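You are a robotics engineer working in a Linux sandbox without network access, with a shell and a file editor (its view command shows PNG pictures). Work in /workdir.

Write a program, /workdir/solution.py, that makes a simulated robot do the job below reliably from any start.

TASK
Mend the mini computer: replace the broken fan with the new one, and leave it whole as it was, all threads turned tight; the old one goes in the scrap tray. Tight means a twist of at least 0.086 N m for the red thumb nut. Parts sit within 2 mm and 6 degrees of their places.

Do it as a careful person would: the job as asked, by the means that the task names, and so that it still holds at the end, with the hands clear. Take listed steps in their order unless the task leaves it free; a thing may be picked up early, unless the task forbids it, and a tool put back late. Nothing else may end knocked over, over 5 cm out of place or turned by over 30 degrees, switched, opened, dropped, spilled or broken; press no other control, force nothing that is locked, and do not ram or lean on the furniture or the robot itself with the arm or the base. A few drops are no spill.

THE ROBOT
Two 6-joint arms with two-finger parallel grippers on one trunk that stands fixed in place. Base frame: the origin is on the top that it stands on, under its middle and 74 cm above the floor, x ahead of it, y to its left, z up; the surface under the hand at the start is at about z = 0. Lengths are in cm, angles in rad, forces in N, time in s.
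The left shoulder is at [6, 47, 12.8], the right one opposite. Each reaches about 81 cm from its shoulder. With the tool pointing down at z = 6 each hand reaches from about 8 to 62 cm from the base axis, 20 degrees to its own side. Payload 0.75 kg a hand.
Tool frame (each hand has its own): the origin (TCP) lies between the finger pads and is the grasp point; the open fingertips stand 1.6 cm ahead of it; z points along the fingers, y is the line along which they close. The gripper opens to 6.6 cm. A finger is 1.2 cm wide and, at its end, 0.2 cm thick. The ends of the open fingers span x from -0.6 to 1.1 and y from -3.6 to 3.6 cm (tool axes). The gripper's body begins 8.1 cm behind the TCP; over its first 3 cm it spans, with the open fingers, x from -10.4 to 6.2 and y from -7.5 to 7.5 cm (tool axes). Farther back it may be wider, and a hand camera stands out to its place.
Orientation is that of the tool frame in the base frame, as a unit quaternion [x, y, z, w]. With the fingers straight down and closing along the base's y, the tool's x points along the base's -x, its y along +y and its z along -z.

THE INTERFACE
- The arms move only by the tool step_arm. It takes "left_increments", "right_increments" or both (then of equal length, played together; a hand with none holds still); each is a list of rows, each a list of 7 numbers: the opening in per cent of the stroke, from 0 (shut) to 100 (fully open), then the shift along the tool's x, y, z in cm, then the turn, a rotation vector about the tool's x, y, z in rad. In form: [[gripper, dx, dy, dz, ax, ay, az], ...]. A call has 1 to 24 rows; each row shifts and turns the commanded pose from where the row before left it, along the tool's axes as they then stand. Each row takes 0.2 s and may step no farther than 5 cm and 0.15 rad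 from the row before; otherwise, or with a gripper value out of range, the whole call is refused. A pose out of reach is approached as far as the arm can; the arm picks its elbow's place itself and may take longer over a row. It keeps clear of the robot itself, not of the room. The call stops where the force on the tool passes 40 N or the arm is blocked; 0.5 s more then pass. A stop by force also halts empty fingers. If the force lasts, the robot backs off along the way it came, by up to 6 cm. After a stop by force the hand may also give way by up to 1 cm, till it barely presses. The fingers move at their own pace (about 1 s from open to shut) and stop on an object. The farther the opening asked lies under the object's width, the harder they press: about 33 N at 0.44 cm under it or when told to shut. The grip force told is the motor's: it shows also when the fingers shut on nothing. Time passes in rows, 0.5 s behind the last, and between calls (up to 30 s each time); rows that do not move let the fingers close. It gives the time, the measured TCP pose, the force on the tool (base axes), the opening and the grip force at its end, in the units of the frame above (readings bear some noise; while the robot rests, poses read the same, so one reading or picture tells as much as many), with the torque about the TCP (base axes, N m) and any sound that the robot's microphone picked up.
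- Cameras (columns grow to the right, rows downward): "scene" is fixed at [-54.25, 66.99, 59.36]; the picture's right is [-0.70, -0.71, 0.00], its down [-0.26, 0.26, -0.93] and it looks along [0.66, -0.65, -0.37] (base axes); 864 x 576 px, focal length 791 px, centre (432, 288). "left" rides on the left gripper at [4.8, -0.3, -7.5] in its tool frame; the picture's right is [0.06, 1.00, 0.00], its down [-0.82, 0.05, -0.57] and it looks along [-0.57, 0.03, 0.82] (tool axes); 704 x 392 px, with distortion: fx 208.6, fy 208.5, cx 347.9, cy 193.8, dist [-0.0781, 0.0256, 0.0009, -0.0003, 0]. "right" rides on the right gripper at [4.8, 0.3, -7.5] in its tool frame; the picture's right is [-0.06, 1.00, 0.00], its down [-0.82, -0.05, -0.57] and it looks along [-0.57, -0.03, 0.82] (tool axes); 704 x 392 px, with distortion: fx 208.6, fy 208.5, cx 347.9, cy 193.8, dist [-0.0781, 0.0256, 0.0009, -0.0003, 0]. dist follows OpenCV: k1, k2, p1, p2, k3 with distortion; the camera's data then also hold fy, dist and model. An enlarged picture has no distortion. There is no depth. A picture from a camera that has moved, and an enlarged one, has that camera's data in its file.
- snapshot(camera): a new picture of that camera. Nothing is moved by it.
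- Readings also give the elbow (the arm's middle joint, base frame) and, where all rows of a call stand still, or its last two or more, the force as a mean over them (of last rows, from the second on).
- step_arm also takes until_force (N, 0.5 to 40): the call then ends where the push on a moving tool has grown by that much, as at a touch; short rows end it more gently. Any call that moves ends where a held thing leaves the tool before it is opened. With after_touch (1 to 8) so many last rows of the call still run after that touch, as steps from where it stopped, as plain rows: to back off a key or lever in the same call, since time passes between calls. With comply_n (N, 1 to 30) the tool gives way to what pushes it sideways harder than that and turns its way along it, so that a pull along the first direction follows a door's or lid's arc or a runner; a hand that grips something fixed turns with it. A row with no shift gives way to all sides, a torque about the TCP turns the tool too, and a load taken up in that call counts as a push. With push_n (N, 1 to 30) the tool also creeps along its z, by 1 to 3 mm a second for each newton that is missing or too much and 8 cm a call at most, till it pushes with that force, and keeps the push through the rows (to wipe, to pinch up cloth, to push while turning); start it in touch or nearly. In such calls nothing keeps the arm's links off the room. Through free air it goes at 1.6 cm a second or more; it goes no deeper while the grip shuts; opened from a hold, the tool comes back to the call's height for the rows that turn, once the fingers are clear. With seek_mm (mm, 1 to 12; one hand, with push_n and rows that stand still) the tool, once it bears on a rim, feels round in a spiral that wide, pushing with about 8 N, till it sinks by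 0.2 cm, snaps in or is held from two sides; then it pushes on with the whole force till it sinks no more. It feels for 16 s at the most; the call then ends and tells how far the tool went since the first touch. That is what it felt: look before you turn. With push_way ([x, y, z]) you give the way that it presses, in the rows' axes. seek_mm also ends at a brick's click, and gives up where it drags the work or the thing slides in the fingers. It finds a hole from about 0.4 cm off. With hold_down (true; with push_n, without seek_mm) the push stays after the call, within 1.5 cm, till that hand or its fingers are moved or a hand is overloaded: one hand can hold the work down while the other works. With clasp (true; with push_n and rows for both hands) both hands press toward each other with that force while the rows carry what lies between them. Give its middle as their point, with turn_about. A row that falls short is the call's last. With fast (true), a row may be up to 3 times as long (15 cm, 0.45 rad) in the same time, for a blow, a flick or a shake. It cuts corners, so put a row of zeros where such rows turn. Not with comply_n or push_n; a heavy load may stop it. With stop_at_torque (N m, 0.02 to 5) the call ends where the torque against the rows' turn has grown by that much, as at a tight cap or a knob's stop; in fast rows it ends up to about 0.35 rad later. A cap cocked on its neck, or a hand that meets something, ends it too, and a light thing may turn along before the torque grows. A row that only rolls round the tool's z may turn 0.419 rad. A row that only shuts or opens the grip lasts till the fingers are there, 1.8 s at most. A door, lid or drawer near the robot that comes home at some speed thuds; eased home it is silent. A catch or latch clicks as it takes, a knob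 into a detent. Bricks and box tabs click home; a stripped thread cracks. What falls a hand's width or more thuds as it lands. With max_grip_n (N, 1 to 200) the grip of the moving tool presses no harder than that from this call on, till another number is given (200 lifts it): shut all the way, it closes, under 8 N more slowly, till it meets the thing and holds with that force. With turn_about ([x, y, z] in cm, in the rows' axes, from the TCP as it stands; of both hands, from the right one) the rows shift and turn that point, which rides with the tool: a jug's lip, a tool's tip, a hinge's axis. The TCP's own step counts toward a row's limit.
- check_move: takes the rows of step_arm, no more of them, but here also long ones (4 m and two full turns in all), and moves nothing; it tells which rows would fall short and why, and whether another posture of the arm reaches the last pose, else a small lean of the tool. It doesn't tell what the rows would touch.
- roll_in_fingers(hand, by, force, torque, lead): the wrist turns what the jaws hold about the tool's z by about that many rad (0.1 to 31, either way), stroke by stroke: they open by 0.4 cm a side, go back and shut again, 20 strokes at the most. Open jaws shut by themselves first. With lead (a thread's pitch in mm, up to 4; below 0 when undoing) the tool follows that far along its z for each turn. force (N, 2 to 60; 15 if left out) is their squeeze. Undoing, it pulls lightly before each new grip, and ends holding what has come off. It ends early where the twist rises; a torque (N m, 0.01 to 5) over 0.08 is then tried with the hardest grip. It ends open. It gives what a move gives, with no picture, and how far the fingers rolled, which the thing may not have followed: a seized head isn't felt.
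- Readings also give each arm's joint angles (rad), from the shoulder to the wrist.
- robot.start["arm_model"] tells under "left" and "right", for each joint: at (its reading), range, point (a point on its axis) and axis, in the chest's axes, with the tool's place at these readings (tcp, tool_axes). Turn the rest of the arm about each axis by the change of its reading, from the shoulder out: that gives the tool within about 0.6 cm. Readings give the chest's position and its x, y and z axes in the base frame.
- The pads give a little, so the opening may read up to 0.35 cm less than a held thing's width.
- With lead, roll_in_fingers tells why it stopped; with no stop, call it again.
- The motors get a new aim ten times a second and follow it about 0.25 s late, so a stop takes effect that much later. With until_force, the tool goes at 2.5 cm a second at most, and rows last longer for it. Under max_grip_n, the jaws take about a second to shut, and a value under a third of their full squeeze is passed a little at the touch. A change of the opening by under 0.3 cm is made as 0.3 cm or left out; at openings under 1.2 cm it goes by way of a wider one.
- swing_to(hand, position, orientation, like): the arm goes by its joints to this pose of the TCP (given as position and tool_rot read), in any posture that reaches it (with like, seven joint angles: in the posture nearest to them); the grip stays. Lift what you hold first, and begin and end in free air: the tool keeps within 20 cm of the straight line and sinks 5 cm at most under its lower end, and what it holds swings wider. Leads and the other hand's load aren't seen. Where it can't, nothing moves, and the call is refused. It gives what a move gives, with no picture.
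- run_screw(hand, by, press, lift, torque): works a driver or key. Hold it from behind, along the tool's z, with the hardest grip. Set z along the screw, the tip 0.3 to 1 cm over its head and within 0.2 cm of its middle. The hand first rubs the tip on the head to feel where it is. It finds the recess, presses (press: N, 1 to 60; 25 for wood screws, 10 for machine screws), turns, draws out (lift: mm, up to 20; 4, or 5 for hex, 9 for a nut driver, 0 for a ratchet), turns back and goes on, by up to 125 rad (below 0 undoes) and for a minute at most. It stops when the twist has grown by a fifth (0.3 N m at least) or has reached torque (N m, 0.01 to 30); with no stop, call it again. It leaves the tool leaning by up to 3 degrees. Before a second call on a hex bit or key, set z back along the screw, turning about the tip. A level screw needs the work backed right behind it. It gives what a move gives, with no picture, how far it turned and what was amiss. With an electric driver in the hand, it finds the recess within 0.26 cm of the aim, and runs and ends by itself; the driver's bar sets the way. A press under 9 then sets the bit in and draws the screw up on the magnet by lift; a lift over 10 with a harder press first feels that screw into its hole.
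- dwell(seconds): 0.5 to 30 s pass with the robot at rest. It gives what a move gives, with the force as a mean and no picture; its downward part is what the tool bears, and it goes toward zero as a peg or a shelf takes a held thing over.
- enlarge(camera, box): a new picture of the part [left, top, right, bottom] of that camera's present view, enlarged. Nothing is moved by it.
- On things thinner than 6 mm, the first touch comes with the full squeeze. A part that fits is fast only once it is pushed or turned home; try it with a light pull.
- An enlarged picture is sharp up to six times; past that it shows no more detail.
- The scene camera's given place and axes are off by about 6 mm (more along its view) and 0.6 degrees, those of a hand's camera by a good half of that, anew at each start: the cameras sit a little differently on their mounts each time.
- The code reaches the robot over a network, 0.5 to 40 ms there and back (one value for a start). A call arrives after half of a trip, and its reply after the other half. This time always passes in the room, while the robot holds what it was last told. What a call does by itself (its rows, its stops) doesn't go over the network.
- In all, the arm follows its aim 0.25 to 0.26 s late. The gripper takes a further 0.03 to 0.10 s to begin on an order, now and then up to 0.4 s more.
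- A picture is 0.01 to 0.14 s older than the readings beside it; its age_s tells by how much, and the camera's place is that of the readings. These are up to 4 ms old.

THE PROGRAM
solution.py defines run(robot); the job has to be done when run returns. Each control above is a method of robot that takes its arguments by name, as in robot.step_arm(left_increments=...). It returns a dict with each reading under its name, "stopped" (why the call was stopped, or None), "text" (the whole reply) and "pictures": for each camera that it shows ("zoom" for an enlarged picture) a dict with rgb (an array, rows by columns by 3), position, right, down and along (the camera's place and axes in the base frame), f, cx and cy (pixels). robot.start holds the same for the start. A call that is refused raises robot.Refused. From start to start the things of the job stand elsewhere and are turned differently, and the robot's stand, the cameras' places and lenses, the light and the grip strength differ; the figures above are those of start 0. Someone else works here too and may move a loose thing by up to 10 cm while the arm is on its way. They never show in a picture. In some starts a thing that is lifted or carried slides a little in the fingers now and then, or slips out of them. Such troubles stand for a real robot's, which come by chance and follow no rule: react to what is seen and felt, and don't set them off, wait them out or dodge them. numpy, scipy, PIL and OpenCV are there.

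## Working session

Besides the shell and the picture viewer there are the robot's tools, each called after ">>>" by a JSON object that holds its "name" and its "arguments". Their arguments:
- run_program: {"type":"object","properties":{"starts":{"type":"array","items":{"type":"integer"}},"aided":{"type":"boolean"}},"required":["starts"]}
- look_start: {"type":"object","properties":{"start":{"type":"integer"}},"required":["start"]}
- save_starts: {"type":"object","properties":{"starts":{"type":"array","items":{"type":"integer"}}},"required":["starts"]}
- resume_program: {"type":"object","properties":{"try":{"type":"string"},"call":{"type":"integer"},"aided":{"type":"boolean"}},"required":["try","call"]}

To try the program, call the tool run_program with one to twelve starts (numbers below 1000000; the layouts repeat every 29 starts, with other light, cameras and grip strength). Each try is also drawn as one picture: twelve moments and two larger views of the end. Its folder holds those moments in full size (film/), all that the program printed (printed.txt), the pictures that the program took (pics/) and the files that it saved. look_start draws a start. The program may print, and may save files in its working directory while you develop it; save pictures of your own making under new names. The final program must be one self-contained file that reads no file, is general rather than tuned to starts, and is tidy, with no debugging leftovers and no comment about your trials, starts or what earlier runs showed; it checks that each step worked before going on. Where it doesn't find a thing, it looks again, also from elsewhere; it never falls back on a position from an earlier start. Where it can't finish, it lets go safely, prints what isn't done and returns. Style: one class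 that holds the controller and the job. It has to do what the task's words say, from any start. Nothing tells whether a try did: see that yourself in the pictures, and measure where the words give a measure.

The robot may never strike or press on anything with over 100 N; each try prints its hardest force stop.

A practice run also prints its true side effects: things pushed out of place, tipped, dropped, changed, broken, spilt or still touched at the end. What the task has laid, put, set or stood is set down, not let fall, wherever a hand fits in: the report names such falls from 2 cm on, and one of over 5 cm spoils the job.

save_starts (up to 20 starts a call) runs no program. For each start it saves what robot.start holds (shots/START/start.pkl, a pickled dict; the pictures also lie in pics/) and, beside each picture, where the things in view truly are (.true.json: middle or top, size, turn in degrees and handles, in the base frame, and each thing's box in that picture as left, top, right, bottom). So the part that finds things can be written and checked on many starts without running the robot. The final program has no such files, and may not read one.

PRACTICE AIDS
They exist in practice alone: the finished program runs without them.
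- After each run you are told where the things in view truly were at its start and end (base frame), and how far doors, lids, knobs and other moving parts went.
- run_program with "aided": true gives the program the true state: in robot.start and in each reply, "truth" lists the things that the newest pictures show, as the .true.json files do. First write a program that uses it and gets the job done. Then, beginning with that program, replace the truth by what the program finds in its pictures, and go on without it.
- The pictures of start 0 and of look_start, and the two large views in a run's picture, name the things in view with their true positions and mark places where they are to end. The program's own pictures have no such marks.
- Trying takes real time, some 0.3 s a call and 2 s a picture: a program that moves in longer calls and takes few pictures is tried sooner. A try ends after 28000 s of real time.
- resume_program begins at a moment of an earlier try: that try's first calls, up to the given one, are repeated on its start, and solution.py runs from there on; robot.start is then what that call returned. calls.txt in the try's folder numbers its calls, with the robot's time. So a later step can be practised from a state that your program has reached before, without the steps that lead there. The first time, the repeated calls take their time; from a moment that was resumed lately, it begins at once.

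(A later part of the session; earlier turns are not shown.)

```bash
cd /workdir/dev; cat ctl.py see.py
```

```text
MOUNTS = {'left': pose((4.8, -0.29, -7.43), np.radians((-28.07, -26.42, 83.60))),
          'right': pose((4.8, 0.29, -7.43), np.radians((-26.90, -28.50, 90.23)))}
MAST = [(np.eye(4), block(5, 5, 0, 6)), (np.eye(4), block(3, 3, 0, 60))]
DITHER = np.array([0.016, 0.026, -0.021, 0.031, 0.023, 0.039])     # beyond each joint's friction
REACH = 59.5                          # from shoulder to wrist, with the elbow still bent a little
WRIST = (0, 0, -20)                   # in the tool's frame
ROLL = 2.9                            # how far the wrist is rolled either way
FULL_OPEN = 6.6
CLEAR = 13.0                          # at this height the tool passes over everything with its load
HOLD_FORCE = 32.0                     # of the hand that holds the computer down
HUNT = 0.08 * np.array([(0, 0), (0, 0), (-1, 0), (0, 1), (0, -1), (1, 0), (-1.3, 1.3), (-1.3, -1.3), (-2, 0)])


class Mender:
    """Works both arms.  The worker does all the work on the computer; the helper holds it down and
    carries what lies beyond the worker's reach.  A step that goes wrong raises RuntimeError."""

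    def __init__(self, robot):
        self.robot = robot
        self.now = robot.start
        self.arms = [self.new_arm(hand) for hand in ('left', 'right')]
        self.worker, self.helper = self.arms
        self.scene = SimpleNamespace(hand='scene', doubt=0.02, held=None, turn=np.eye(4))
        self.pc, self.lost = None, False      # the computer's pose, and whether it has to be looked for
        self.fixtures = MAST + [(level(*arm.shoulder[:2], 0), block(7, 7, 0, 22)) for arm in self.arms]
        self.way_back = []            # the helper's aims on its way to pressing on the computer
        self.tray = new_thing('scrap tray', new_shape(TRAY, block(5.5, 6.5, 0, 2.8), np.pi, hue=46, cell=0.12))
        self.old_fan = new_plate('broken fan', FAN, 1.5, 1.1)
        self.new_fan = new_plate('new fan', FAN, 1.5, 1.1, hue=18)
        self.filter = new_plate('dust filter', FILTER, 0.6, 0.42, hue=215)
        self.guard = new_plate('finger guard', GUARD, 0.5, 0.34)
        self.nuts = [new_nut(stud) for stud in STUDS]
        self.things = [self.old_fan, self.new_fan, self.filter, self.guard, *self.nuts, self.tray]
        for thing in (self.old_fan, self.filter, self.guard, *self.nuts):
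            thing.place = self.seat(thing)

    def new_arm(self, hand):
        """An arm's model and state.  aim is the joint angles that the last command stands for, offset the
        error of their readings, hold the pose of the held thing in the hand, and pc the computer's pose
        as this arm has measured it."""
        model, chest = self.now['arm_model'][hand], np.array(self.now['chest position'])
        tool = pose(model['tcp'] + chest, Rotation.from_matrix(np.transpose(model['tool_axes'])).as_rotvec())
        axes, points = np.array(model['axis'])[JOINTS], np.array(model['point'])[JOINTS] + chest
        signs = np.r_[np.ones(5), -np.sign(axes[5] @ tool[:3, 2])]      # so that both wrists roll the same way
        axes[5], points[5] = -tool[:3, 2], tool[:3, 3]
        arm = SimpleNamespace(
            hand=hand, signs=signs, zero=signs * np.array(model['at'])[JOINTS], points=points,
            axes=axes / np.linalg.norm(axes, axis=1, keepdims=True), tool=tool, shoulder=np.r_[points[0, :2], chest[2]],
            offset=np.zeros(6), mount=MOUNTS[hand], doubt=0.08, opening=FULL_OPEN,
            held=None, hold=None, parked=False, pc=None)
        arm.aim = self.joints(arm)
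        return arm

    def other(self, arm):
        return self.helper if arm is self.worker else self.worker

    # ------------------------------------------------------------ readings
    def joints(self, arm):
        """Joint angles as read, taken from the pose reading, which is the finer one."""
        rough = arm.signs * np.array(self.now[arm.hand + '_joint angles'])[JOINTS]
        read = pose(self.now[arm.hand + '_position'], Rotation.from_quat(self.now[arm.hand + '_tool_rot']).as_rotvec())
        fine = inverse(arm, read, rough)
        return rough if fine is None else fine

    def tool(self, arm):
        return forward(arm, self.joints(arm) + arm.offset)[0]

    def width(self, arm):
        return self.now[arm.hand + '_gripper_width']

    def lift(self, arm):
        """The upward force on the tool."""
        return self.now.get(arm.hand + '_mean force', self.now[arm.hand + '_ft_force'])[2]

    # ------------------------------------------------------------ motion
    def play(self, arm, path, **options):
        """Lead the aim through joint angles, one row each."""
        rows = []
        for q in path:
            step = twist(inv(forward(arm, arm.aim)[0]) @ forward(arm, q)[0])
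            most = 0.41 if np.abs(step[:5]).max() < 1e-7 else 0.14
            pieces = int(max(np.linalg.norm(step[:3]) / 4.5, np.abs(q - arm.aim).max() / 0.41,
                             np.linalg.norm(step[3:]) / most)) + 1
            places = [forward(arm, arm.aim + (q - arm.aim) * k / pieces)[0] for k in range(pieces + 1)]
            rows += [[100 * arm.opening / FULL_OPEN, *twist(inv(a) @ b).round(6).tolist()]
                     for a, b in zip(places, places[1:])]
            arm.aim = np.array(q)
        for first in range(0, len(rows), 24):
            self.now = self.robot.step_arm(**{arm.hand + '_increments': rows[first:first + 24]}, **options)
            if self.now['stopped'] or 'out of reach' in self.now['text']:
                print('CUT', self.now['stopped'], [l for l in self.now['text'].split('\n') if 'out of reach' in l])  #D
                arm.aim = self.joints(arm)
                raise RuntimeError(f"the {arm.hand} arm stopped: {self.now['stopped'] or 'out of reach'}")

    def glide(self, arm, end, rows, **options):
        """Lead the aim evenly to those joint angles and let the arm catch up."""
        self.play(arm, [arm.aim + (end - arm.aim) * min(1, (k + 1) / rows) for k in range(rows + 2)], **options)

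    def aimed(self, arm):
        """The true pose of the tool that the aim stands for."""
        return forward(arm, arm.aim + arm.offset)[0]

    def aim_for(self, arm, goal, near=None):
        """The aim that brings the tool to a true pose."""
        q = inverse(arm, goal, (arm.aim if near is None else near) + arm.offset)
        if q is None:
            raise RuntimeError('a place is out of reach')
        return q - arm.offset

    def move(self, arm, goal, stride=2.5):
        """Go along a straight line to a true pose, rolling the way that the wrist's range allows."""
        start = self.aimed(arm)
        shift, turn = goal[:3, 3] - start[:3, 3], turn_of(inv(start) @ goal)
        n = int(max(np.linalg.norm(shift) / 2, np.linalg.norm(turn) / 0.3)) + 1
        knots = [arm.aim]
        for s in np.arange(1, n + 1) / n:
            knots.append(self.aim_for(arm, pose(shift * s) @ start @ pose(turn=turn * s), knots[-1]))
        knots = np.array(knots)
        unwind = np.clip(wrap(knots[-1, 5]), -3.0, 3.0) - knots[-1, 5]
        knots[:, 5] += np.linspace(0, unwind, n + 1)
        rows = int(max(np.linalg.norm(shift) / stride, np.linalg.norm(turn + (0, 0, unwind)) / 0.13)) + 1
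        at = np.arange(1, rows + 3) / rows * n
        self.play(arm, np.transpose([np.interp(at, np.arange(n + 1), k) for k in knots.T]))

    def swing(self, arm, q):
        """Go to an aim joint by joint, as is needed to bend the wrist over to its other side."""
        T = forward(arm, q)[0]
        self.now = self.robot.swing_to(hand=arm.hand, position=T[:3, 3].tolist(),
                                       like=np.insert(arm.signs * q, 2, 0).tolist(),
                                       orientation=Rotation.from_matrix(T[:3, :3]).as_quat().tolist())
        arm.aim = q
        if self.now['stopped'] or np.abs(self.joints(arm) - q).max() > 0.3:
            print('SWING', q, self.joints(arm), self.now['stopped'])  #D
            arm.aim = self.joints(arm)
            raise RuntimeError(f'the {arm.hand} arm did not swing round')

    def shake(self, arm, end, size=1.0, rows=21):
        """Take the aim to end under a dying dither, which leaves no joint held off by its friction."""
        start = arm.aim
        self.play(arm, [start + (end - start) * min(1, (k + 1) / 6) + DITHER * size * (-1) ** k * (1 - k / rows)
                        for k in range(rows)] + [end] * 3)

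    def settle(self, arm, goal, within=0.1, height=0.2):
        """Bring the tool to a true pose, that closely sideways and in height, or nearly so after many tries.
        What the joints fall short of the aim is taken into the aim, so that the next command makes up for it."""
        gaps = []
        for n in range(40):
            self.shake(arm, self.aim_for(arm, goal))
            arm.aim = arm.aim + (self.joints(arm) - arm.aim) * max(0.8 / (n + 1), 0.25)
            miss = twist(inv(goal) @ self.tool(arm))
            if max(np.linalg.norm(miss * (1, 1, 0, 2, 2, 2)) / within, abs(miss[2]) / height) < 1 + n / 20:
                print('  settle', n + 1, (miss * MM).round(1))  #D
                return
            gaps.append(np.linalg.norm(miss[:3]))
            if n > 2 and min(gaps[-4:]) > 0.6:
                break
        print('  settle failed', n + 1, (miss * MM).round(1))  #D
        raise RuntimeError(f'the {arm.hand} hand does not get to its place')

    def lowered(self, arm, depth):
        """The aim lowered by the shoulder alone, which disturbs the tool's place sideways the least."""
        return arm.aim - depth / forward(arm, arm.aim)[1][2, 1] * np.eye(6)[1]

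    def dip(self, arm, depth):
        self.glide(arm, self.lowered(arm, depth), int(abs(depth) / 0.15) + 1)

    def heave(self, arm, q, turns, pull):
        """Pull upward with that force from the aim q; turns is the joints' give.  What the shoulder cannot
        lift is jacked up with the elbow, stroke by stroke, while the shoulder's friction holds it."""
        short = max(pull - SHOULDER_SPARE / abs(turns[1] * STIFFNESS[1]), 0.0)
        end = q + turns * (pull - short + min(short, 5) * np.eye(6)[1])
        if short:
            stroke = np.clip(2 * short * turns, -0.025, 0.025) * np.eye(6)[2]
            self.play(arm, [end + side * stroke for side in (-1, -1, 1, 1) * 3])
        self.shake(arm, end, 0.5, 8)

    def relax(self, arm):
        """Stop pushing or pulling."""
        self.glide(arm, self.joints(arm), 3)

    def roll(self, arm, end, stride=0.4):
        self.glide(arm, np.r_[arm.aim[:5], end], int(abs(end - arm.aim[5]) / stride) + 1)

    def jaws(self, arm, opening, **options):
        arm.opening = opening
        self.play(arm, [arm.aim] * 3, **options)

    # ------------------------------------------------------------ getting about
    def bearing(self, arm, T):
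        """The direction in which a place lies from the arm's shoulder."""
        return np.arctan2(*(T[:3, 3] - arm.shoulder)[1::-1])

    def distance(self, arm, T):
        return np.hypot(*(T[:3, 3] - arm.shoulder)[:2])

    def roll_for(self, arm, goal):
        """How far the wrist is rolled with the tool pointing down at that pose."""
        return abs(wrap(yaw_of(goal @ DOWN) - self.bearing(arm, goal)))

    def excess(self, arm, goal):
        """By how much a pose lies too far out, as a level shift."""
        wrist = apply(goal, WRIST) - arm.shoulder
        return wrist * (1, 1, 0) * max(0.0, 1 - np.sqrt(max(REACH ** 2 - wrist[2] ** 2, 0)) / np.hypot(*wrist[:2]))

    def drawn_in(self, arm, goal):
        return pose(-self.excess(arm, goal)) @ goal

    def rise(self, arm, height):
        """Go straight up to that height at least, from where the joints really are."""
        arm.aim = np.clip(arm.aim, self.joints(arm) - DITHER / 2, self.joints(arm) + DITHER / 2)
        here = self.aimed(arm)
        if here[2, 3] < height - 0.3:
            self.move(arm, self.drawn_in(arm, level(0, 0, height - here[2, 3]) @ here), 1.0)

    def travel(self, arm, goal):
        """Go to a pose over the things on the table and round the mast, the other arm out of the way."""
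        self.park(self.other(arm))
        arm.parked = False
        self.cross(arm, goal)

    def cross(self, arm, goal):
        self.rise(arm, CLEAR)
        above = self.drawn_in(arm, level(0, 0, max(0.0, CLEAR - goal[2, 3])) @ goal)
        here = self.aimed(arm)
        way = above[:3, 3] - here[:3, 3]
        share = -here[:2, 3] @ way[:2] / (way[:2] @ way[:2] + 1e-9)
        nearest = here[:3, 3] + share * way
        if 0.1 < share < 0.9 and np.hypot(*nearest[:2]) < 15:
            nearest[:2] *= 16 / np.hypot(*nearest[:2])
            self.move(arm, self.drawn_in(arm, level(*nearest, self.bearing(arm, pose(nearest))) @ DOWN))
        self.move(arm, above)
        if goal[2, 3] < CLEAR:
            self.move(arm, self.drawn_in(arm, goal), 1.0)

    def park(self, arm):
        if not arm.parked:
            self.cross(arm, level(28, 0.85 * arm.shoulder[1], 28) @ DOWN)
            arm.parked = True

    def obstacles(self, but=None):
        loose = [(thing.pose, thing.solid) for thing in self.things if thing.pose is not None and thing is not but]
        return [(self.pc, CASE_SOLID), (self.pc, STACK_SOLID)] + self.fixtures + loose

    def ease(self, arm, goal, but=None):
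        """How good a tool pose is: the more room it has, and the less roll and stretch it needs."""
        gap, roll = room(apply(goal, hand_points(FULL_OPEN)), self.obstacles(but)).min(), self.roll_for(arm, goal)
        return min(gap, 2.5) - 0.25 * roll - 9 * (roll > 2.75) - 3 * np.linalg.norm(self.excess(arm, level(0, 0, 4) @ goal))

    def free_spot(self, shared):
        """A bare place on the robot's side of the table, which both arms reach if it is to be shared."""
        def over(values, limit):
            return np.maximum(values - limit, 0)
        spots = np.array([(x, y, 1.0) for x in np.arange(0, 24, 0.5) for y in np.arange(-40, 40, 0.5)])
        near, far, mast, case = (np.hypot(*(spots - point)[:, :2].T) for point in (
            self.worker.shoulder, self.helper.shoulder, 0, self.pc[:3, 3]))
        stretch = np.maximum(near, far) if shared else near
        gap = room(spots, self.obstacles())
        cost = (3 * over(5.5, gap) + 0.7 * over(8.5, gap) + 0.5 * over(16, mast) + 0.03 * case
                + 1.2 * over(25, np.minimum(near, far)) + 0.5 * over(spots[:, 0], 19)
                + 0.1 * over(stretch, 40) + over(stretch, 54) + 9 * over(stretch, 56.4))
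        if not shared:
            cost += 0.5 * over(self.distance(self.helper, self.pc) + 5, far) + 2 * over(spots[:, 0], 19)
        return level(*spots[cost.argmin(), :2], 0)

    # ------------------------------------------------------------ cameras
    def look(self, eye, points=None):
        """A picture of a hand's or the scene's camera, enlarged around the given points if there are any."""
        if points is None:
            pic = self.robot.snapshot(camera=eye.hand)['pictures'][eye.hand]
< truncated lines 272-329 >
...ht, side, roll, lean):
        """A tool pose that points at the computer's top, leaning at least as far as the arm's reach needs."""
        middle = level(*self.pc[:2, 3], 8, self.bearing(arm, self.pc))
        for tilt in np.arange(lean, 1.0, 0.05):
            goal = middle @ pose(turn=(0, -tilt, 0)) @ level(abs(side) / 2, side, height - 8 + 4 * tilt, roll) @ DOWN
            if not self.excess(arm, goal).any():
                break
        return goal

    def fit_offsets(self, arm, sightings):
        """Fit the joints' offsets so that all sightings show the computer level and at one place.
        Gives that pose, and the mean misfit in units of the sightings' scatter."""
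        top, last = level(0, 0, 7.0), yaw_of(self.pc)

        def seen(offset):
            tops = [forward(arm, q + offset)[0] @ T @ top for q, T in sightings]
            return np.array([(*T[:2, 3], last + wrap(yaw_of(T) - last), T[2, 3] - top[2, 3], *T[:2, 2]) for T in tops])

        def misses(offset):
            found, q = seen(offset), sightings[0][0]
            found[:, :3] -= found[:, :3].mean(0)
            tip = (forward(arm, q + offset)[0] - forward(arm, q)[0])[:3, 3]
            return np.r_[offset / 0.07, tip / 0.7, (found / (0.04, 0.04, 0.004, 0.05, 0.005, 0.005)).ravel()]
        result = least_squares(misses, arm.offset, loss='soft_l1')
        arm.offset = result.x
        x, y, yaw = np.median(seen(arm.offset)[:, :3], 0)
        print('  offsets', np.degrees(arm.offset).round(2), np.abs(result.fun[9:]).mean().round(2))  #D
        return level(x, y, 0, yaw), np.abs(result.fun[9:]).mean()

    def align_arms(self):
        """Correct each arm's turn about its shoulder, which its own views cannot show, so that both
        arms see the computer at one place."""
        left, right = self.arms
        lever = 30.0
        sweeps = [np.r_[np.cross(UP, arm.pc[:3, 3] - arm.shoulder)[:2], lever] for arm in self.arms]
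        gap = np.r_[(right.pc - left.pc)[:2, 3], lever * wrap(yaw_of(right.pc) - yaw_of(left.pc))]
        for arm, turn in zip(self.arms, np.linalg.lstsq(np.c_[sweeps[0], -sweeps[1]], gap, rcond=None)[0]):
            arm.offset[0] += turn * arm.axes[0, 2]
            arm.pc = level(*arm.shoulder, turn) @ pose(-arm.shoulder) @ arm.pc
            print('  aligned', arm.hand, np.degrees(turn).round(2), arm.pc[:2, 3], np.degrees(yaw_of(arm.pc)).round(2))  #D

    def align_scene(self):
        """Correct the scene camera's direction by where it shows the computer."""
        self.withdraw()
        seen = self.scan(self.scene, self.computer(True), self.computer(), yaw_of(self.pc))
        if seen is not None:
            shown, true = (apply(T, (0, 0, self.stack_top())) - self.scene.lens['position'] for T in (seen, self.pc))
            self.scene.turn = pose(turn=np.cross(shown, true) / (shown @ true)) @ self.scene.turn
            print('  scene', np.degrees(turn_of(self.scene.turn)))  #D

    # ------------------------------------------------------------ the computer as it now is
    def seat(self, thing):
        """Where a thing belongs in the computer's frame."""
        below = [] if thing is self.old_fan or thing is self.new_fan else [self.new_fan, self.filter, self.guard]
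        seat = level(0, 0, SINK_TOP + sum(plate.height for plate in takewhile(lambda plate: plate is not thing, below)))
        return seat if thing.stud is None else seat @ pose(thing.stud)

    def plates(self):
        """The plates that are on the studs, from the bottom up."""
        return [thing for thing in self.things if thing.place is not None and thing.stud is None]

    def stack_top(self):
        return max([SINK_TOP] + [plate.place[2, 3] + plate.height for plate in self.plates()])

    def computer(self, case_only=False):
        """The model of the computer with all that is on it."""
        plates, top = self.plates(), self.stack_top()
        tall = studs_above(top) + [apply(nut.place, nut.solid) for nut in self.nuts if nut.place is not None]
        model = SimpleNamespace(height=CASE_TOP, parts=[(CASE, tall + [block(2.85, 2.85, CASE_TOP, top)])], cell=0.1,
                                hue=None, period=np.pi, solid=CASE_SOLID, lying=False, shapes=[{}])
        if not plates:
            model.parts.append((SINK, tall))
        elif not case_only:
            model.height, model.cell = top, plates[-1].cell
            model.parts.insert(0, (moved(plates[-1].place, plates[-1].parts[0][0]), tall))
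        return model

    # ------------------------------------------------------------ searching
    def scan(self, eye, outer, model, last, heights=(0.0,)):
        """Search a camera's whole picture for the outer model resting at one of the heights, and check
        likely places against the full one.  Gives the pose whose yaw is nearest to the last, or None."""
        view = self.past_load(eye, self.look(eye))
        keep(view, 'scan')  #D
        cell = 2.2 * outer.cell
        yaws = np.arange(0, outer.period + 0.01, 1.5 * cell / outer.solid[:, 0].max())
        for height in heights:
            guesses = [guess for guess in matches(view, outer, level(18, 0, height), 42, yaws, cell, 10, 2.0)
                       if self.could_lie(model, guess)]
            for guess in guesses[:3]:
                found = self.confirm(eye, model, guess)
                if found is not None:
                    turn = wrap(yaw_of(found) - last, model.period) if model.period else 0.0
                    return level(*found[:3, 3], last + turn)
        return None

    def could_lie(self, model, guess):
        """Whether a place is neither in the air nor taken by another thing."""
        if not any(model is thing for thing in self.things) or model is self.tray:
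            return True
        taken = [(thing.pose if thing.place is None else self.pc @ thing.place, thing.solid) for thing in self.things
                 if thing is not model and thing is not self.tray and (thing.pose is not None or thing.place is not None)]
        ground = CASE_SOLID if guess[2, 3] < SINK_TOP else STACK_SOLID
        return (room(apply(guess, (0, 0, 0.4)), taken + MAST) > 0.3
                and (guess[2, 3] < 1 or room(guess[:3, 3], [(self.pc, ground)]) < 0.5))

    def confirm(self, eye, model, guess):
        """Check a guess in an enlarged picture, for each way in which the thing may rest.
        Gives the level pose at the guess's height that lies on the line of sight, or None."""
        view = self.past_load(eye, self.look(eye, apply(guess, model.solid * 1.2 + np.sign(model.solid))))
        for shape in model.shapes:
            vars(model).update(shape)
            T, share = best_of((locate(view, model, guess @ level(0, 0, 0, turn), 1.0, eye.doubt)
                                for turn in (np.arange(12) * np.pi / 12 if model.lying else [0])), 0.9)
            keep(view, 'scan', T=T, items=[(p, T) for p, _ in model.parts] if T is not None else [])  #D
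            print('  scan', eye.hand, len(VIEWS) - 1, getattr(model, 'name', 'pc'), model.lying, guess[:3, 3], round(share, 2))  #D
            if share > 0.65:
                top = apply(view.camera @ T, (0, 0, model.height))
                sight = top - view.camera[:3, 3]
                top += sight * (guess[2, 3] + model.height - top[2]) / sight[2]
                return level(*top[:2], guess[2, 3], yaw_of(view.camera @ T))
        return None

    def search(self, arm, last, *wanted):
        """Look from one place after another: around the last known pose, then all over the table."""
        places = []
        if last is not None:
            over = level(*last[:2, 3], 21, self.bearing(arm, last))
            places = [(arm, over @ level(ahead, side, 0) @ DOWN) for ahead, side in ((3, 0), (-6, 4), (10, -4))]
        places.append((self.scene, None))
        places += [(eye, level(x, 0.35 * eye.shoulder[1], 30) @ DOWN) for x in (24, 10, 37) for eye in self.arms]
        for eye, goal in places:
            if goal is None:
                self.withdraw()
            else:
                self.travel(eye, goal)
            found = self.scan(eye, *wanted)
            if found is not None:
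                return found
        return None

    def find_computer(self):
        last = -1.73 if self.pc is None else yaw_of(self.pc)
        found = self.search(self.worker, self.pc, self.computer(True), self.computer(), last)
        if found is None:
            raise RuntimeError('the computer is not to be seen')
        self.pc, self.lost = found, False
        self.choose_worker()

    def choose_worker(self):
        self.worker, self.helper = sorted(self.arms, key=lambda arm: max(
            self.distance(arm, self.pc @ pose(stud)) for stud in STUDS))

    def find(self, arm, thing):
        """Search for a loose thing, which may have been moved, or have fallen on the table or the computer."""
        last, heights = (0.0, [0.0]) if thing.pose is None else (yaw_of(thing.pose), [0.0, CASE_TOP, self.stack_top()])
        found = self.search(arm, thing.pose, SimpleNamespace(**thing.shapes[0]), thing, last, heights)
        if found is None:
            raise RuntimeError(f'the {thing.name} is not to be seen')
        thing.pose, thing.astray = found, False
        place = inv(self.pc) @ found
        if found[2, 3] > CASE_TOP and np.hypot(*(place - self.seat(thing))[:2, 3]) < 0.8:
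            thing.pose, thing.place = None, place

    # ------------------------------------------------------------ measuring
    def see_computer(self, arm, reach=0.8, case_only=False):
        """Measure where the computer is, which should be within reach of where it was."""
        view = self.look(arm, apply(self.pc, np.vstack([block(3 + reach, 3 + reach, 6, 9), block(5, 5, 4, 4)])))
        model, bare = self.computer(case_only), self.past_load(arm, view)
        T, share = track(bare, model, inv(view.camera) @ righted(self.pc, model.height),
                         (0.3, 0.3, 0.3, arm.doubt, arm.doubt, 0.05), (10, 8, 5, 3, 2, 2))
        if share < 0.8:
            print('  tracking', share)  #D
            T, share = best_of([(T, share), locate(bare, model, flat(self.pc), reach, arm.doubt)])
        keep(bare, 'pc', T=T, items=[(p, T) for p, _ in model.parts] if share else [])  #D
        if share < 0.6:
            self.lost = True
            raise RuntimeError('the computer is not where it was')
        self.pc, view.computer = view.camera @ T, T
        print(' pc', len(VIEWS) - 1, round(share, 2), apply(self.pc, (0, 0, 7.8)), np.degrees([yaw_of(self.pc), tilt_of(self.pc)]))  #D
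        return view

    def past_studs(self, view, plate, place):
        return hiding(view, [apply(view.computer, stud) for stud in studs_above(place[2, 3] + plate.height)])

    def see_plate(self, arm, plate, reach=0.8):
        """Measure how the top plate sits on the studs; it may have sunk or tipped since it was last seen."""
        view = self.see_computer(arm, reach, True)
        across = np.array([1, -1, 0]) / np.sqrt(2)
        guesses = [plate.place] + [
            level(0, 0, height, yaw_of(plate.place)) @ pose(turn=tip * across) for tip in (0, 0.1, -0.1, 0.2, -0.2)
            for height in np.arange(self.seat(plate)[2, 3], STUD_TOP + 0.5, 0.3)]
        T, share = best_of((track(self.past_studs(view, plate, guess), plate, view.computer @ guess,
                                  (0.2, 0.2, 0.2, 0.05, 0.05, 0.05)) for guess in guesses), 0.85)
        keep(view, 'plate', T=T, items=[(plate.parts[0][0], T)] if share else [])  #D
        if share < 0.65:
            plate.pose, plate.place, plate.astray = flat(self.pc @ plate.place), None, True
            raise RuntimeError(f'the {plate.name} is not on the studs')
        plate.place = inv(view.computer) @ T
        print(' plate', len(VIEWS) - 1, round(share, 2), (twist(inv(self.seat(plate)) @ plate.place) * MM).round(1))  #D

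    def see_nut(self, arm, nut):
        """Measure how far a nut on its stud stands above its seat."""
        view, (x, y, seat) = self.see_computer(arm), self.seat(nut)[:3, 3]
        T, share = best_of((fit(view, NUT, view.computer @ level(x, y, height), (0.04, 0.04, 0.3, 0.002, 0.002, 0.002))
                            for height in (nut.place[2, 3], *(seat + np.arange(0, 0.9, 0.2)))), 0.75)
        print('  nut', (inv(view.computer @ level(x, y, seat)) @ T)[:3, 3] if share else None, round(share, 2))  #D
        if share < 0.5:
            nut.pose, nut.place, nut.astray = flat(self.pc @ nut.place), None, True
            raise RuntimeError('a thumb nut is not on its stud')
        nut.place = level(x, y, (inv(view.computer) @ T)[2, 3])
        return nut.place[2, 3] - seat

    def see_load(self, arm, view=None):
        """Measure how the held thing lies in the fingers, where it may have slid."""
        thing = arm.held
        if not self.holds(arm, thing):
            raise RuntimeError(f'the {thing.name} has slipped from the fingers')
        view = view or self.look(arm, apply(self.tool(arm) @ arm.hold, block(3.2, 3.2, 0, 1.5)))
        if thing.place is not None:
            view = self.past_studs(view, thing, thing.place)
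        middle = pose((PAD, 0, TIP - thing.bite / 2))
        guesses = (inv(arm.mount) @ middle @ pose((x, 0, z), (0, turn, 0)) @ inv(middle) @ arm.hold
                   for turn, x, z in product((0, 0.1, -0.1, 0.25, -0.25), (0, 0.3, -0.3, 0.6, -0.6), (0, 0.3)))
        T, share = best_of((track(view, thing, guess, (0.2, 0.2, 0.2, 0.06, 0.06, 0.02), (8, 6, 4, 3, 2, 2))
                            for guess in guesses), 0.8)
        keep(view, 'load', T=T, items=[(thing.parts[0][0], T)] if share else [])  #D
        if share < 0.6:
            raise RuntimeError(f'the {thing.name} is not to be seen in the fingers')
        print(' load', len(VIEWS) - 1, round(share, 2), (twist(inv(arm.hold) @ arm.mount @ T) * MM).round(1))  #D
        arm.hold = arm.mount @ T

    def see_loose(self, arm, thing, reach):
        """Measure where a loose thing lies, which should be within reach of where it was.  The new fan's
        blades tell its four sides apart."""
        half = max(thing.solid[:, :2].max() + reach + 0.5, 3.5)
        view = self.past_load(arm, self.look(arm, apply(thing.pose, block(half, half, 0, thing.height))))
        T, share = locate(view, thing, thing.pose, reach, arm.doubt)
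        keep(view, 'loose', T=T, items=[(thing.parts[0][0], T)] if T is not None else [])  #D
        print(' loose', len(VIEWS) - 1, round(share, 2), (twist(inv(thing.pose) @ view.camera @ T) * MM).round(1) if share else '')  #D
        if share < 0.6:
            thing.astray = True
            raise RuntimeError(f'the {thing.name} is not where it was')
        if thing is self.new_fan:
            T = max((T @ level(0, 0, 0, turn) for turn in QUARTERS),
                    key=lambda turned: fit(view, BLADES, turned, np.full(6, 0.001), (3, 2))[1])
        thing.pose = view.camera @ T
```

```bash
cd /workdir/dev; cat job.py
```

```text
    # ------------------------------------------------------------ loose things
    def holds(self, arm, thing):
        return abs(self.width(arm) - thing.width + 0.1) < 0.35

    def close_on(self, arm, thing, where, force=HARDEST):
        """Shut the fingers on a thing that is at that pose."""
        hold = inv(self.tool(arm)) @ where
        self.jaws(arm, 0, max_grip_n=force)
        print('  shut', self.width(arm), self.now[arm.hand + '_finger_force'], (hold[:3, 3] * 10).round(1))  #D
        if not self.holds(arm, thing):
            raise RuntimeError(f'the fingers missed the {thing.name}')
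        hold[1, 3] = 0
        arm.held, arm.hold, thing.pose = thing, hold, None

    def let_go(self, arm):
        arm.held = None
        self.jaws(arm, min(self.width(arm) + 1.3, FULL_OPEN))

    def best_grip(self, arm, thing):
        """The tool's pose in the frame of a loose thing; that for a plate to be fitted suits the computer too."""
        if thing.stud is not None or thing is self.old_fan or arm is self.helper:
            return max((grip_on(thing, yaw) for yaw in thing.yaws),
                       key=lambda grip: self.ease(arm, thing.pose @ grip, thing))
        return max((grip_on(thing, yaw, thing.binding) for yaw in thing.yaws),
                   key=lambda grip: (self.ease(arm, thing.pose @ grip, thing) + (grip[:3, 0] @ thing.binding > 0)
                                     + self.ease(arm, self.pc @ self.seat(thing) @ grip)))

    def pick_up(self, arm, thing):
        self.jaws(arm, min(thing.width + 1.6, FULL_OPEN))
        self.travel(arm, level(0, 0, CLEAR - 2) @ thing.pose @ self.best_grip(arm, thing))
        self.see_loose(arm, thing, 3.0)
        thing.pose = righted(thing.pose, thing.height)
        grip = self.best_grip(arm, thing)
        self.travel(arm, level(0, 0, 3.5) @ thing.pose @ grip)
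        self.see_loose(arm, thing, 1.0)
        self.settle(arm, level(0, 0, 1.5) @ thing.pose @ grip, 0.3, 0.3)
        self.see_loose(arm, thing, 0.5)
        self.settle(arm, thing.pose @ grip, 0.12, 0.1)
        self.close_on(arm, thing, thing.pose)
        self.rise(arm, self.aimed(arm)[2, 3] + 2.5)
        self.see_load(arm)

    def lay(self, arm, poses, but=None):
        """Set the held thing down at the easiest of those poses."""
        thing = arm.held
        spot = max(poses, key=lambda T: self.ease(arm, T @ inv(arm.hold), but))
        self.travel(arm, level(0, 0, 3.5) @ spot @ inv(arm.hold))
        with suppress(RuntimeError):
            self.see_load(arm)
        goal = spot @ inv(arm.hold)
        self.move(arm, level(0, 0, 1.5) @ goal, 0.7)
        self.settle(arm, level(0, 0, 1.2) @ goal, 0.3, 0.3)
        self.move(arm, level(0, 0, -0.4) @ goal, 0.15)
        for _ in range(3):
            if (self.tool(arm) - goal)[2, 3] > 0.25:
                self.dip(arm, 0.4)
        print('  down', (twist(inv(spot) @ self.tool(arm) @ arm.hold) * MM).round(1), self.lift(arm))  #D
        if (self.tool(arm) - goal)[2, 3] > 0.6 or not self.holds(arm, thing):
            self.fixtures.append((spot, block(3, 3, 0, 2)))
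            raise RuntimeError(f'the {thing.name} did not get down to its spot')
        vars(thing).update(thing.shapes[0], pose=flat(spot, spot[2, 3] * (not thing.lying)))
        self.let_go(arm)
        self.rise(arm, spot[2, 3] + 6)

    def set_down(self, arm, shared=False):
        """Stand the held thing on a free spot of the table.  A nut that is held on its side is tipped,
        the camera underneath, so far that it falls onto its end."""
        thing, spot = arm.held, self.free_spot(shared)
        if not thing.lying:
            return self.lay(arm, [spot @ level(0, 0, 0, yaw) for yaw in TWELFTHS])
        tipped = pose(turn=(0, -0.87, 0)) @ level(NUT_HEIGHT / 2, 0, 0, np.pi * (arm.hold[0, 0] > 0))
        self.lay(arm, [spot @ level(0, 0, 0, self.bearing(arm, spot) + side * turn) @ tipped
                       for side in (1, -1) for turn in (1.1, 1.4, 1.7, 2.0)])

    def arm_for(self, spot, rather):
        """That arm if it reaches the spot, else the nearer one."""
        return min(self.arms, key=lambda arm: max(self.distance(arm, spot), 56.5) - 0.5 * (arm is rather))

    def fetch(self, arm, thing):
        """Get a loose thing into that hand, by way of the other one if that has it or alone reaches it."""
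        other = self.other(arm)
        if thing.pose is not None and self.arm_for(thing.pose, arm) is other:
            self.pick_up(other, thing)
        if other.held is thing:
            self.set_down(other, shared=True)
        if arm.held is not thing:
            self.pick_up(arm, thing)

    # ------------------------------------------------------------ holding the computer down
    def plan_hold(self, plate):
        """Choose the worker's grip on a plate together with the point, bearing and roll at which the helper
        presses on the case: clear of everything, and so that a pull on the plate cannot tip the case."""
        spots = np.array([(x, y, CASE_TOP) for x, y in product(np.arange(-4.8, 4.9, 0.6), repeat=2)
                          if max(abs(x), abs(y)) > 3.5])
        edge = CASE_SOLID.max(0)[:2]
        pull = np.min([((CASE_WEIGHT + HOLD_FORCE) * edge - s * HOLD_FORCE * spots[:, :2])
                       / (edge - s * plate.binding[:2]) for s in (1, -1)], (0, 2))
        spots, pull = apply(self.pc, spots[pull > 20]), pull[pull > 20]
        grips = [grip_on(plate, yaw, plate.binding) for yaw in QUARTERS]
        tools = [self.pc @ plate.place @ grip for grip in grips]
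        swept = [np.vstack([solid, solid - (0, 0, 8)]) for solid in hand_solids(5.5)]
        hand, best = hand_points(0), (-np.inf,)
        doubt = 0.07 * np.linalg.norm(hand - (PAD, 0, TIP), axis=1)
        for spin, roll in product(np.arange(-0.8, 0.81, 0.2), (0, 0.5, -0.5)):
            bearing = self.bearing(self.helper, self.pc) + spin
            path = np.array([apply(pressing((0, 0, 0), bearing, roll, back), hand) for back in (0, 0.4, 1)])
            fixed = np.array([self.room_over_case(path + spot, doubt > 0.35) for spot in spots])
            for k, (grip, tool) in product(np.nonzero(fixed > 0.2)[0], zip(grips, tools)):
                bound = 0.5 * min(pull[k], 28) + 0.05 * pull[k] - abs(spin) - abs(roll) + self.ease(self.worker, tool)
                if bound + 10 * min(fixed[k], 0.8) + 1.5 > best[0]:
                    gap = min(fixed[k], (room(path + spots[k], [(tool, solid) for solid in swept]) - doubt).min())
                    merit = bound + 10 * min(gap, 0.8) + min(gap, 1.5)
                    if merit > best[0]:
                        best = (merit, grip, spots[k], bearing, roll)
                        note = (apply(inv(self.pc), spots[k]).round(1), 'spin', round(spin, 1), 'roll', roll, 'gap', round(gap, 2), 'fixed', fixed[k].round(2), 'pull', pull[k].round(1), round(yaw_of(grip @ DOWN), 2), round(self.roll_for(self.worker, tool), 2))  #D
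        if len(best) == 1:
            raise RuntimeError('there is no room to hold the computer down')
        print('  plan', *note)  #D
        return best[1:]

    def room_over_case(self, points, body):
        """The room that points of the pressing hand have; only those of its body must clear the case.
        Whatever stands behind the computer is given a wide berth."""
        case, *others = self.obstacles()
        behind = apply(self.pc, CASE_SOLID)[:, 0].max() + 2 + 0.5 * points[..., 2] - points[..., 0]
        return min(room(points[:, body], [case]).min(), room(points, others).min(), room(points, MAST).min() - 4,
                   behind.min())

    def hold_down(self, *press):
        """Press on the case with the helper's shut fingers, the wrist bent back to keep the hand low."""
        arm, point, outset = self.helper, press[0], pressing(*press, 1)
        wrist = pose(apply(outset, WRIST))
        self.jaws(arm, 0, max_grip_n=8)
        self.cross(arm, level(*wrist[:2, 3], 19, self.bearing(arm, wrist)) @ DOWN)
        arm.parked, self.way_back = False, [arm.aim]
        self.swing(arm, self.aim_for(arm, outset, np.r_[arm.aim[:3], 0, -0.8, 0]))
        for back in (0.6, 0.2):
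            self.way_back.append(arm.aim)
            self.move(arm, pressing(*press, back), 1.0)
        self.settle(arm, pressing(*press, 0.15), 0.25, 0.3)
        self.way_back.append(arm.aim)
        goal, force = level(0, 0, -0.4) @ pressing(*press, 0), 0.0
        self.move(arm, goal, 0.3)
        for _ in range(14):
            goal[:2, 3] -= 0.7 * (apply(self.tool(arm), (TIP_NEAR, 0, TIP)) - point)[:2]
            force += np.clip(HOLD_FORCE - self.lift(arm), 2, 5)
            q = self.aim_for(arm, goal)
            self.glide(arm, q - force * give(arm, q, point)[0], 3)
            print('  press', (apply(self.tool(arm), (TIP_NEAR, 0, TIP)) - point).round(2), self.now[arm.hand + '_ft_force'], self.lift(arm))  #D
            if self.lift(arm) > HOLD_FORCE - 1.5 or np.linalg.norm(self.now[arm.hand + '_ft_force']) > HOLD_FORCE + 1.5:
                return
        raise RuntimeError('the computer is not held down')

    def let_up(self):
        while len(self.way_back) > 1:
            self.glide(self.helper, self.way_back.pop(), 10)
        if self.way_back:
            self.swing(self.helper, self.way_back[0])
            self.way_back = []

    # ------------------------------------------------------------ on the studs
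    def on_studs(self, thing, height):
        """A thing's place at that height.  A plate is kept a little lower at the stud on which it binds,
        so that it binds there alone."""
        if thing.stud is not None:
            return level(*thing.stud[:2], height)
        tip = 0.028 * np.clip((height - self.seat(thing)[2, 3]) / 0.8, 0, 1)
        pivot = thing.binding + (0, 0, thing.height / 2)
        return pose(pivot + (0, 0, height), tip * np.cross(UP, thing.binding) / np.hypot(2, 2)) @ pose(-pivot)

    def see_both(self):
        """Where the thing in the worker's hand is in the computer's frame, from one picture of both."""
        arm = self.worker
        view = self.see_computer(arm, case_only=arm.held.place is not None)
        self.see_load(arm, view)
        return inv(arm.mount @ view.computer) @ arm.hold

    def take_plate(self, plate, grip):
        """Grip the top plate on the studs, leaning as it leans if the arm reaches so far."""
        arm = self.worker

        def tool_at(above):
            goal = level(0, 0, above) @ self.pc @ plate.place @ grip
            return righted(goal @ DOWN, -TIP) @ DOWN if self.excess(arm, goal).any() else goal
        self.jaws(arm, FULL_OPEN)
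        self.travel(arm, tool_at(STUD_TOP + 1 - plate.place[2, 3]))
        self.see_plate(arm, plate, 1.5)
        self.move(arm, tool_at(0.8), 0.5)
        self.settle(arm, tool_at(0.5), 0.2, 0.2)
        self.see_plate(arm, plate)
        self.settle(arm, tool_at(0), 0.1, 0.07)
        self.close_on(arm, plate, self.pc @ plate.place)

    def slide(self, plate, end, most):
        """Work the held plate along the studs to a height, step by step, steering it by sight.
        Tells whether it got there with that force at most and without lifting the case."""
        arm, plate.place = self.worker, self.see_both()
        rest, first, caught, seat = self.pc, arm.hold, -np.inf, self.seat(plate)[2, 3]
        way, fix, pull = np.sign(end - seat - 0.1), np.zeros(6), 0.0
        for _ in range(40):
            height = max(apply(plate.place, plate.binding)[2] + 0.4 * way, seat - 0.15)
            goal = self.pc @ self.on_studs(plate, height) @ inv(arm.hold)
            q = self.aim_for(arm, nudge(goal, fix))
            turns, soft = give(arm, q, apply(self.pc, plate.binding + (0, 0, height)))
            self.heave(arm, q, turns, pull)
            miss = twist(inv(goal) @ self.tool(arm))
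            fix -= miss * (0.5, 0.5, 0, 0.5, 0.5, 0.5)
            print('  torques', ((arm.aim - self.joints(arm)) * STIFFNESS).round(1), 'lever', (turns * STIFFNESS).round(2), self.now.get(arm.hand + '_mean force'), self.now[arm.hand + '_wrist_torque'], 'fix', (fix * MM).round(1))  #D
            pull, before = min(pull + miss[2] / soft, 45.0), arm.hold
            plate.place = self.see_both()
            print('  slide', round(pull, 1), 'lift', self.lift(arm), 'studs', apply(plate.place, STUDS)[:, 2].round(2), (twist(plate.place) * MM).round(1), 'miss', (miss * MM).round(1), 'pivot', (twist(inv(first) @ arm.hold) * MM).round(1), 'case', (twist(inv(rest) @ self.pc) * MM).round(1))  #D
            if way * (end - apply(plate.place, STUDS)[:, 2].min()) < 0.04:
                return True
            # Where the plate keeps tipping in the fingers at one place, the other stud holds it back.
            if way * (inv(before) @ arm.hold)[2, :3] @ plate.binding > 0.05:
                reached = way * apply(plate.place, -plate.binding)[2]
                if reached < caught + 0.25:
                    plate.binding = -plate.binding
                    raise RuntimeError(f'the {plate.name} binds on the other stud')
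                caught, pull = reached, np.clip(pull, -6, 6)
            elif tilt_of(inv(first) @ arm.hold) > 0.17:
                raise RuntimeError(f'the {plate.name} has tipped in the fingers')
            lifted = tilt_of(inv(rest) @ self.pc) > 0.03 or (self.pc - rest)[2, 3] > 0.3
            if lifted or max(-way * self.lift(arm), way * pull / 1.7) > most:
                break
        return False

    def lift_off(self, plate):
        """Draw the top plate off the studs; where it sits tight, the helper holds the computer down."""
        grip, *press = self.plan_hold(plate)
        self.take_plate(plate, grip)
        if plate is self.old_fan or not self.slide(plate, STUD_TOP + 0.3, 7):
            self.relax(self.worker)
            self.hold_down(*press)
            if not self.slide(plate, STUD_TOP + 0.3, 32):
                raise RuntimeError(f'the {plate.name} does not come off')
        plate.place = None
        self.rise(self.worker, CLEAR)
        self.let_up()

    def put_on(self, thing):
        """Bring the held thing over the studs and let their tips into it, hunting about where it is blocked."""
        arm = self.worker
        holes, depth = (STUDS, 0.06) if thing.stud is None else (np.zeros((1, 3)), 0.15)
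        if thing.stud is not None:
            arm.hold = arm.hold @ level(0, 0, 0, yaw_of(self.pc @ inv(arm.hold) @ DOWN) - self.bearing(arm, self.pc))

        def tool_at(height):
            return self.pc @ self.on_studs(thing, height) @ inv(arm.hold)
        self.travel(arm, tool_at(STUD_TOP + 3) @ pose((-3.5, 0, 0)))
        self.see_computer(arm, 1.5)
        for outward, sideways in HUNT:
            self.move(arm, self.drawn_in(arm, tool_at(STUD_TOP + 1.2)), 0.7)
            self.settle(arm, tool_at(STUD_TOP + 0.7), 0.15, 0.25)
            self.see_both()
            aside = pose(apply(level(0, 0, 0, self.bearing(arm, self.pc)), (outward, sideways, 0)))
            q = self.aim_for(arm, aside @ tool_at(STUD_TOP)) + arm.offset
            q[1] += 0.45 / forward(arm, q)[1][2, 1]
            self.settle(arm, forward(arm, q)[0], 0.06, 0.25)
            self.dip(arm, 1.3)
            self.shake(arm, self.lowered(arm, -0.3), 0.5, 8)
            place = self.see_both()
            off = apply(place, holes) - apply(self.on_studs(thing, STUD_TOP), holes)
            print('  dipped', (off * 10).round(1).tolist(), self.lift(arm))  #D
            if off[:, 2].min() < -depth and np.hypot(off[:, 0], off[:, 1]).max() < 0.15:
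                thing.place = place
                return
        raise RuntimeError(f'the {thing.name} does not go onto the studs')

    # ------------------------------------------------------------ the nuts
    def over_nut(self, nut, roll, above=0.0):
        """The tool's pose in line with a nut on its stud, the wrist rolled to that angle."""
        goal = self.pc @ level(*nut.stud[:2], nut.place[2, 3] + above) @ grip_on(nut, 0) @ pose((PAD, 0, 0))
        return goal @ level(0, 0, 0, self.aim_for(self.worker, goal)[5] - roll)

    def approach_nut(self, nut):
        arm = self.worker
        arm.held = None
        self.jaws(arm, nut.width + 1.3)
        self.travel(arm, self.over_nut(nut, 0, 2.5))
        self.see_computer(arm, 1.5)
        self.settle(arm, self.over_nut(nut, 0, 1.4), 0.25, 0.3)

    def take_nut(self, nut, roll, force):
        """Grip a nut on its stud with the wrist rolled to that angle.  Gives its height over its seat."""
        arm = self.worker
        self.roll(arm, roll)
        rise = self.see_nut(arm, nut)
        goal = self.over_nut(nut, roll)
        miss = twist(inv(goal) @ self.tool(arm))
        if np.hypot(*miss[:2]) > 0.09 or abs(miss[2]) > 0.18:
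            self.settle(arm, goal, 0.1, 0.18)
        self.close_on(arm, nut, self.pc @ nut.place, force)
        return rise

    def unscrew(self, nut):
        """Undo a nut stroke by stroke.  Once it stands at the thread's end, a light pull tells if it is free."""
        arm, rise = self.worker, 0.0
        self.approach_nut(nut)
        for stroke in range(14):
            last, rise = rise, self.take_nut(nut, -ROLL, LIGHT if stroke else HARDEST)
            self.roll(arm, ROLL)
            if rise > THREAD - 0.04 or THREAD - 0.12 < rise < last + 0.035:
                before = self.tool(arm)[2, 3]
                self.dip(arm, -1.6)
                print('  pull', round(self.tool(arm)[2, 3] - before, 2), self.lift(arm))  #D
                if self.tool(arm)[2, 3] - before > max(0.25, -0.07 * self.lift(arm)):
                    nut.place = None
                    self.rise(arm, CLEAR)
                    self.see_load(arm)
                    return
                self.dip(arm, 1.6)
            self.let_go(arm)
        raise RuntimeError('a thumb nut does not come off')

    def run_down(self, nut):
        """Spin a nut down its thread with a light grip till it is near its seat."""
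        arm = self.worker
        for _ in range(12):
            if self.take_nut(nut, ROLL, LIGHT) < 0.11:
                return self.let_go(arm)
            self.dip(arm, 0.4)
            self.roll(arm, -ROLL)
            self.dip(arm, -0.4)
            self.let_go(arm)
        raise RuntimeError('a thumb nut does not go down its thread')

    def turn_on(self, angle):
        """Roll the worker's wrist the tightening way.  Gives the torque against it, friction included."""
        arm = self.worker
        self.play(arm, [arm.aim - angle * np.eye(6)[5]] * 2)
        return -forward(arm, self.joints(arm))[0][:3, 2] @ self.now[arm.hand + '_wrist_torque']

    def tighten(self, nut):
        """Turn a nut that is near its seat in small steps till its twist is well over what is asked."""
        arm = self.worker
        self.roll(arm, ROLL)
        friction = np.mean([self.turn_on(0.12) for _ in range(10)][1:])
        print('  friction', round(friction, 3))  #D
        for _ in range(4):
            rise = self.take_nut(nut, ROLL, HARDEST)
            twists, tight = [0.0], False
            while arm.aim[5] > 0.25 - ROLL and not tight:
                twists.append(self.turn_on(0.08 if twists[-1] > 0.05 else 0.25) - friction)
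                tight = np.mean(twists[-2:]) > 1.9 * TIGHT or min(twists[-7:]) > 1.2 * TIGHT
            print('  twists', np.round(twists, 2), self.width(arm))  #D
            self.let_go(arm)
            if tight and min(self.see_nut(arm, nut), rise - 0.04) < 0.16:
                print(f'Thumb nut tightened to about {np.mean(twists[-2:]):.2f} N m.')
                return
            if tight:
                self.unscrew(nut)
                raise RuntimeError('a thumb nut had jammed above its seat')
        raise RuntimeError('a thumb nut does not get tight')

    # ------------------------------------------------------------ the steps
    def survey(self):
        if self.pc is None:
            self.find_computer()
        for arm in (self.helper, self.worker):
            if arm.pc is None:
                self.gauge(arm)
        self.align_arms()
        self.pc = self.worker.pc
        self.choose_worker()
        self.align_scene()
        for thing in (self.tray, self.new_fan):
            if thing.pose is None:
                self.find(self.helper, thing)

    def take_off(self, thing):
        """Take the top thing off the studs and stand it on the table."""
        if thing.place is not None:
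            (self.lift_off if thing.stud is None else self.unscrew)(thing)
            self.set_down(self.worker)

    def scrap(self, fan):
        """Take the fan off the studs and lay it in the tray."""
        def inside():
            return fan.pose is not None and (np.abs(apply(inv(self.tray.pose), fan.pose[:3, 3])) < (2.7, 3.7, 1.3)).all()
        if inside():
            return
        if fan.place is not None:
            self.lift_off(fan)
        arm = self.arm_for(self.tray.pose, self.worker)
        self.fetch(arm, fan)
        self.travel(arm, level(*self.tray.pose[:2, 3], 22, self.bearing(arm, self.tray.pose)) @ level(3.5, 0, 0) @ DOWN)
        self.see_loose(arm, self.tray, 3.0)
        turn = yaw_of(inv(arm.hold) @ DOWN)
        self.lay(arm, [flat(self.tray.pose, TRAY_FLOOR) @ level(0, 0, 0, yaw - turn) for yaw in (0, np.pi)], self.tray)
        self.rise(arm, 20)
        self.see_loose(arm, fan, 1.0)
        self.see_loose(arm, self.tray, 1.0)
        if not inside():
            raise RuntimeError(f'the {fan.name} is not in the tray')

    def fit_plate(self, plate):
        arm, seat = self.worker, self.seat(plate)
        if plate.place is None:
            self.fetch(arm, plate)
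            self.put_on(plate)
        else:
            self.take_plate(plate, max((grip_on(plate, yaw, plate.binding) for yaw in QUARTERS),
                                       key=lambda grip: self.ease(arm, self.pc @ plate.place @ grip)))
        if not self.slide(plate, seat[2, 3], 32) and apply(plate.place, STUDS)[:, 2].min() > STUD_TOP - 0.15:
            plate.place = None
            raise RuntimeError(f'the {plate.name} does not go down the studs')
        self.relax(arm)
        self.let_go(arm)
        self.rise(arm, 11)
        self.see_plate(arm, plate)
        off = apply(plate.place, STUDS) - apply(seat, STUDS)
        if np.abs(off).max() > 0.14:
            plate.binding = STUDS[off[:, 2].argmax()] if np.ptp(off[:, 2]) > 0.1 else plate.binding
            raise RuntimeError(f'the {plate.name} is not home')
        plate.place = seat

    def screw_on(self, nut):
        arm = self.worker
        if nut.place is None:
            self.fetch(arm, nut)
            self.put_on(nut)
            self.relax(arm)
            self.let_go(arm)
        self.approach_nut(nut)
        try:
            self.run_down(nut)
        except RuntimeError as trouble:       # as when the nut meets its seat in the middle of a stroke
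            print('Trouble:', trouble)
            if nut.place is None or self.lost:
                raise
            self.approach_nut(nut)
        self.tighten(nut)

    def withdraw(self):
        for arm in self.arms:
            self.park(arm)

    # ------------------------------------------------------------ the job
    def free_hands(self):
        """Stop all pushing, let go of what sits on the studs, note what has slipped out, and rise."""
        for arm in (self.worker, self.helper):
            if arm is self.helper:
                self.let_up()
            if arm.parked:
                continue
            thing = arm.held
            self.relax(arm)
            if thing is None or thing.place is not None:
                self.let_go(arm)
            elif not self.holds(arm, thing):
                thing.pose, thing.astray = flat(self.tool(arm) @ arm.hold), True
                self.let_go(arm)
            self.rise(arm, CLEAR)

    def regain(self):
        """After a step went wrong: free the hands, look for what has been moved or dropped, and stand on
        the table what lies on its side or on the computer."""
        self.free_hands()
        if self.lost:
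            self.find_computer()
        for thing in self.things:
            if thing.astray:
                self.find(self.arm_for(thing.pose, self.worker), thing)
        for arm in self.arms:
            if arm.held is not None:
                self.set_down(arm, shared=arm is self.helper or arm.held is self.old_fan)
        for thing in self.things:
            if thing.pose is not None and (thing.lying or thing.pose[2, 3] > CASE_TOP - 1):
                arm = self.arm_for(thing.pose, self.worker)
                self.pick_up(arm, thing)
                self.set_down(arm, shared=arm is self.helper)

    def attempt(self, step, things):
        """Do a step, trying again from wherever a failed try has left things.  Tells whether it is done."""
        for tries in range(8):
            try:
                if tries:
                    self.regain()
                step(*things)
                return True
            except (RuntimeError, self.robot.Refused) as trouble:
                print('Trouble:', trouble)
                fail(self, trouble)  #D
        return False

    def give_up(self):
        """Set down what the hands hold and take them away."""
        with suppress(RuntimeError, self.robot.Refused):
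            self.free_hands()
        for arm in self.arms:
            with suppress(RuntimeError, self.robot.Refused):
                if arm.held is not None:
                    self.set_down(arm, shared=arm is self.helper)
                self.park(arm)

    def mend(self):
        first, second = self.nuts
        steps = [('find the things', self.survey),
                 ('undo the first nut', self.take_off, first),
                 ('undo the second nut', self.take_off, second),
                 ('take off the guard', self.take_off, self.guard),
                 ('take off the filter', self.take_off, self.filter),
                 ('scrap the broken fan', self.scrap, self.old_fan),
                 ('fit the new fan', self.fit_plate, self.new_fan),
                 ('fit the filter', self.fit_plate, self.filter),
                 ('fit the guard', self.fit_plate, self.guard),
                 ('screw on the first nut', self.screw_on, first),
                 ('screw on the second nut', self.screw_on, second),
                 ('withdraw the hands', self.withdraw)]
        for done, (_, step, *things) in enumerate(steps):
            if not begin(self, done, steps[done][0]): continue  #D
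            if not self.attempt(step, things):
                self.give_up()
                print('Not done:', '; '.join(name for name, *_ in steps[done:]))
                return
        print('The computer is mended.')


def run(robot):
    Mender(robot).mend()
```

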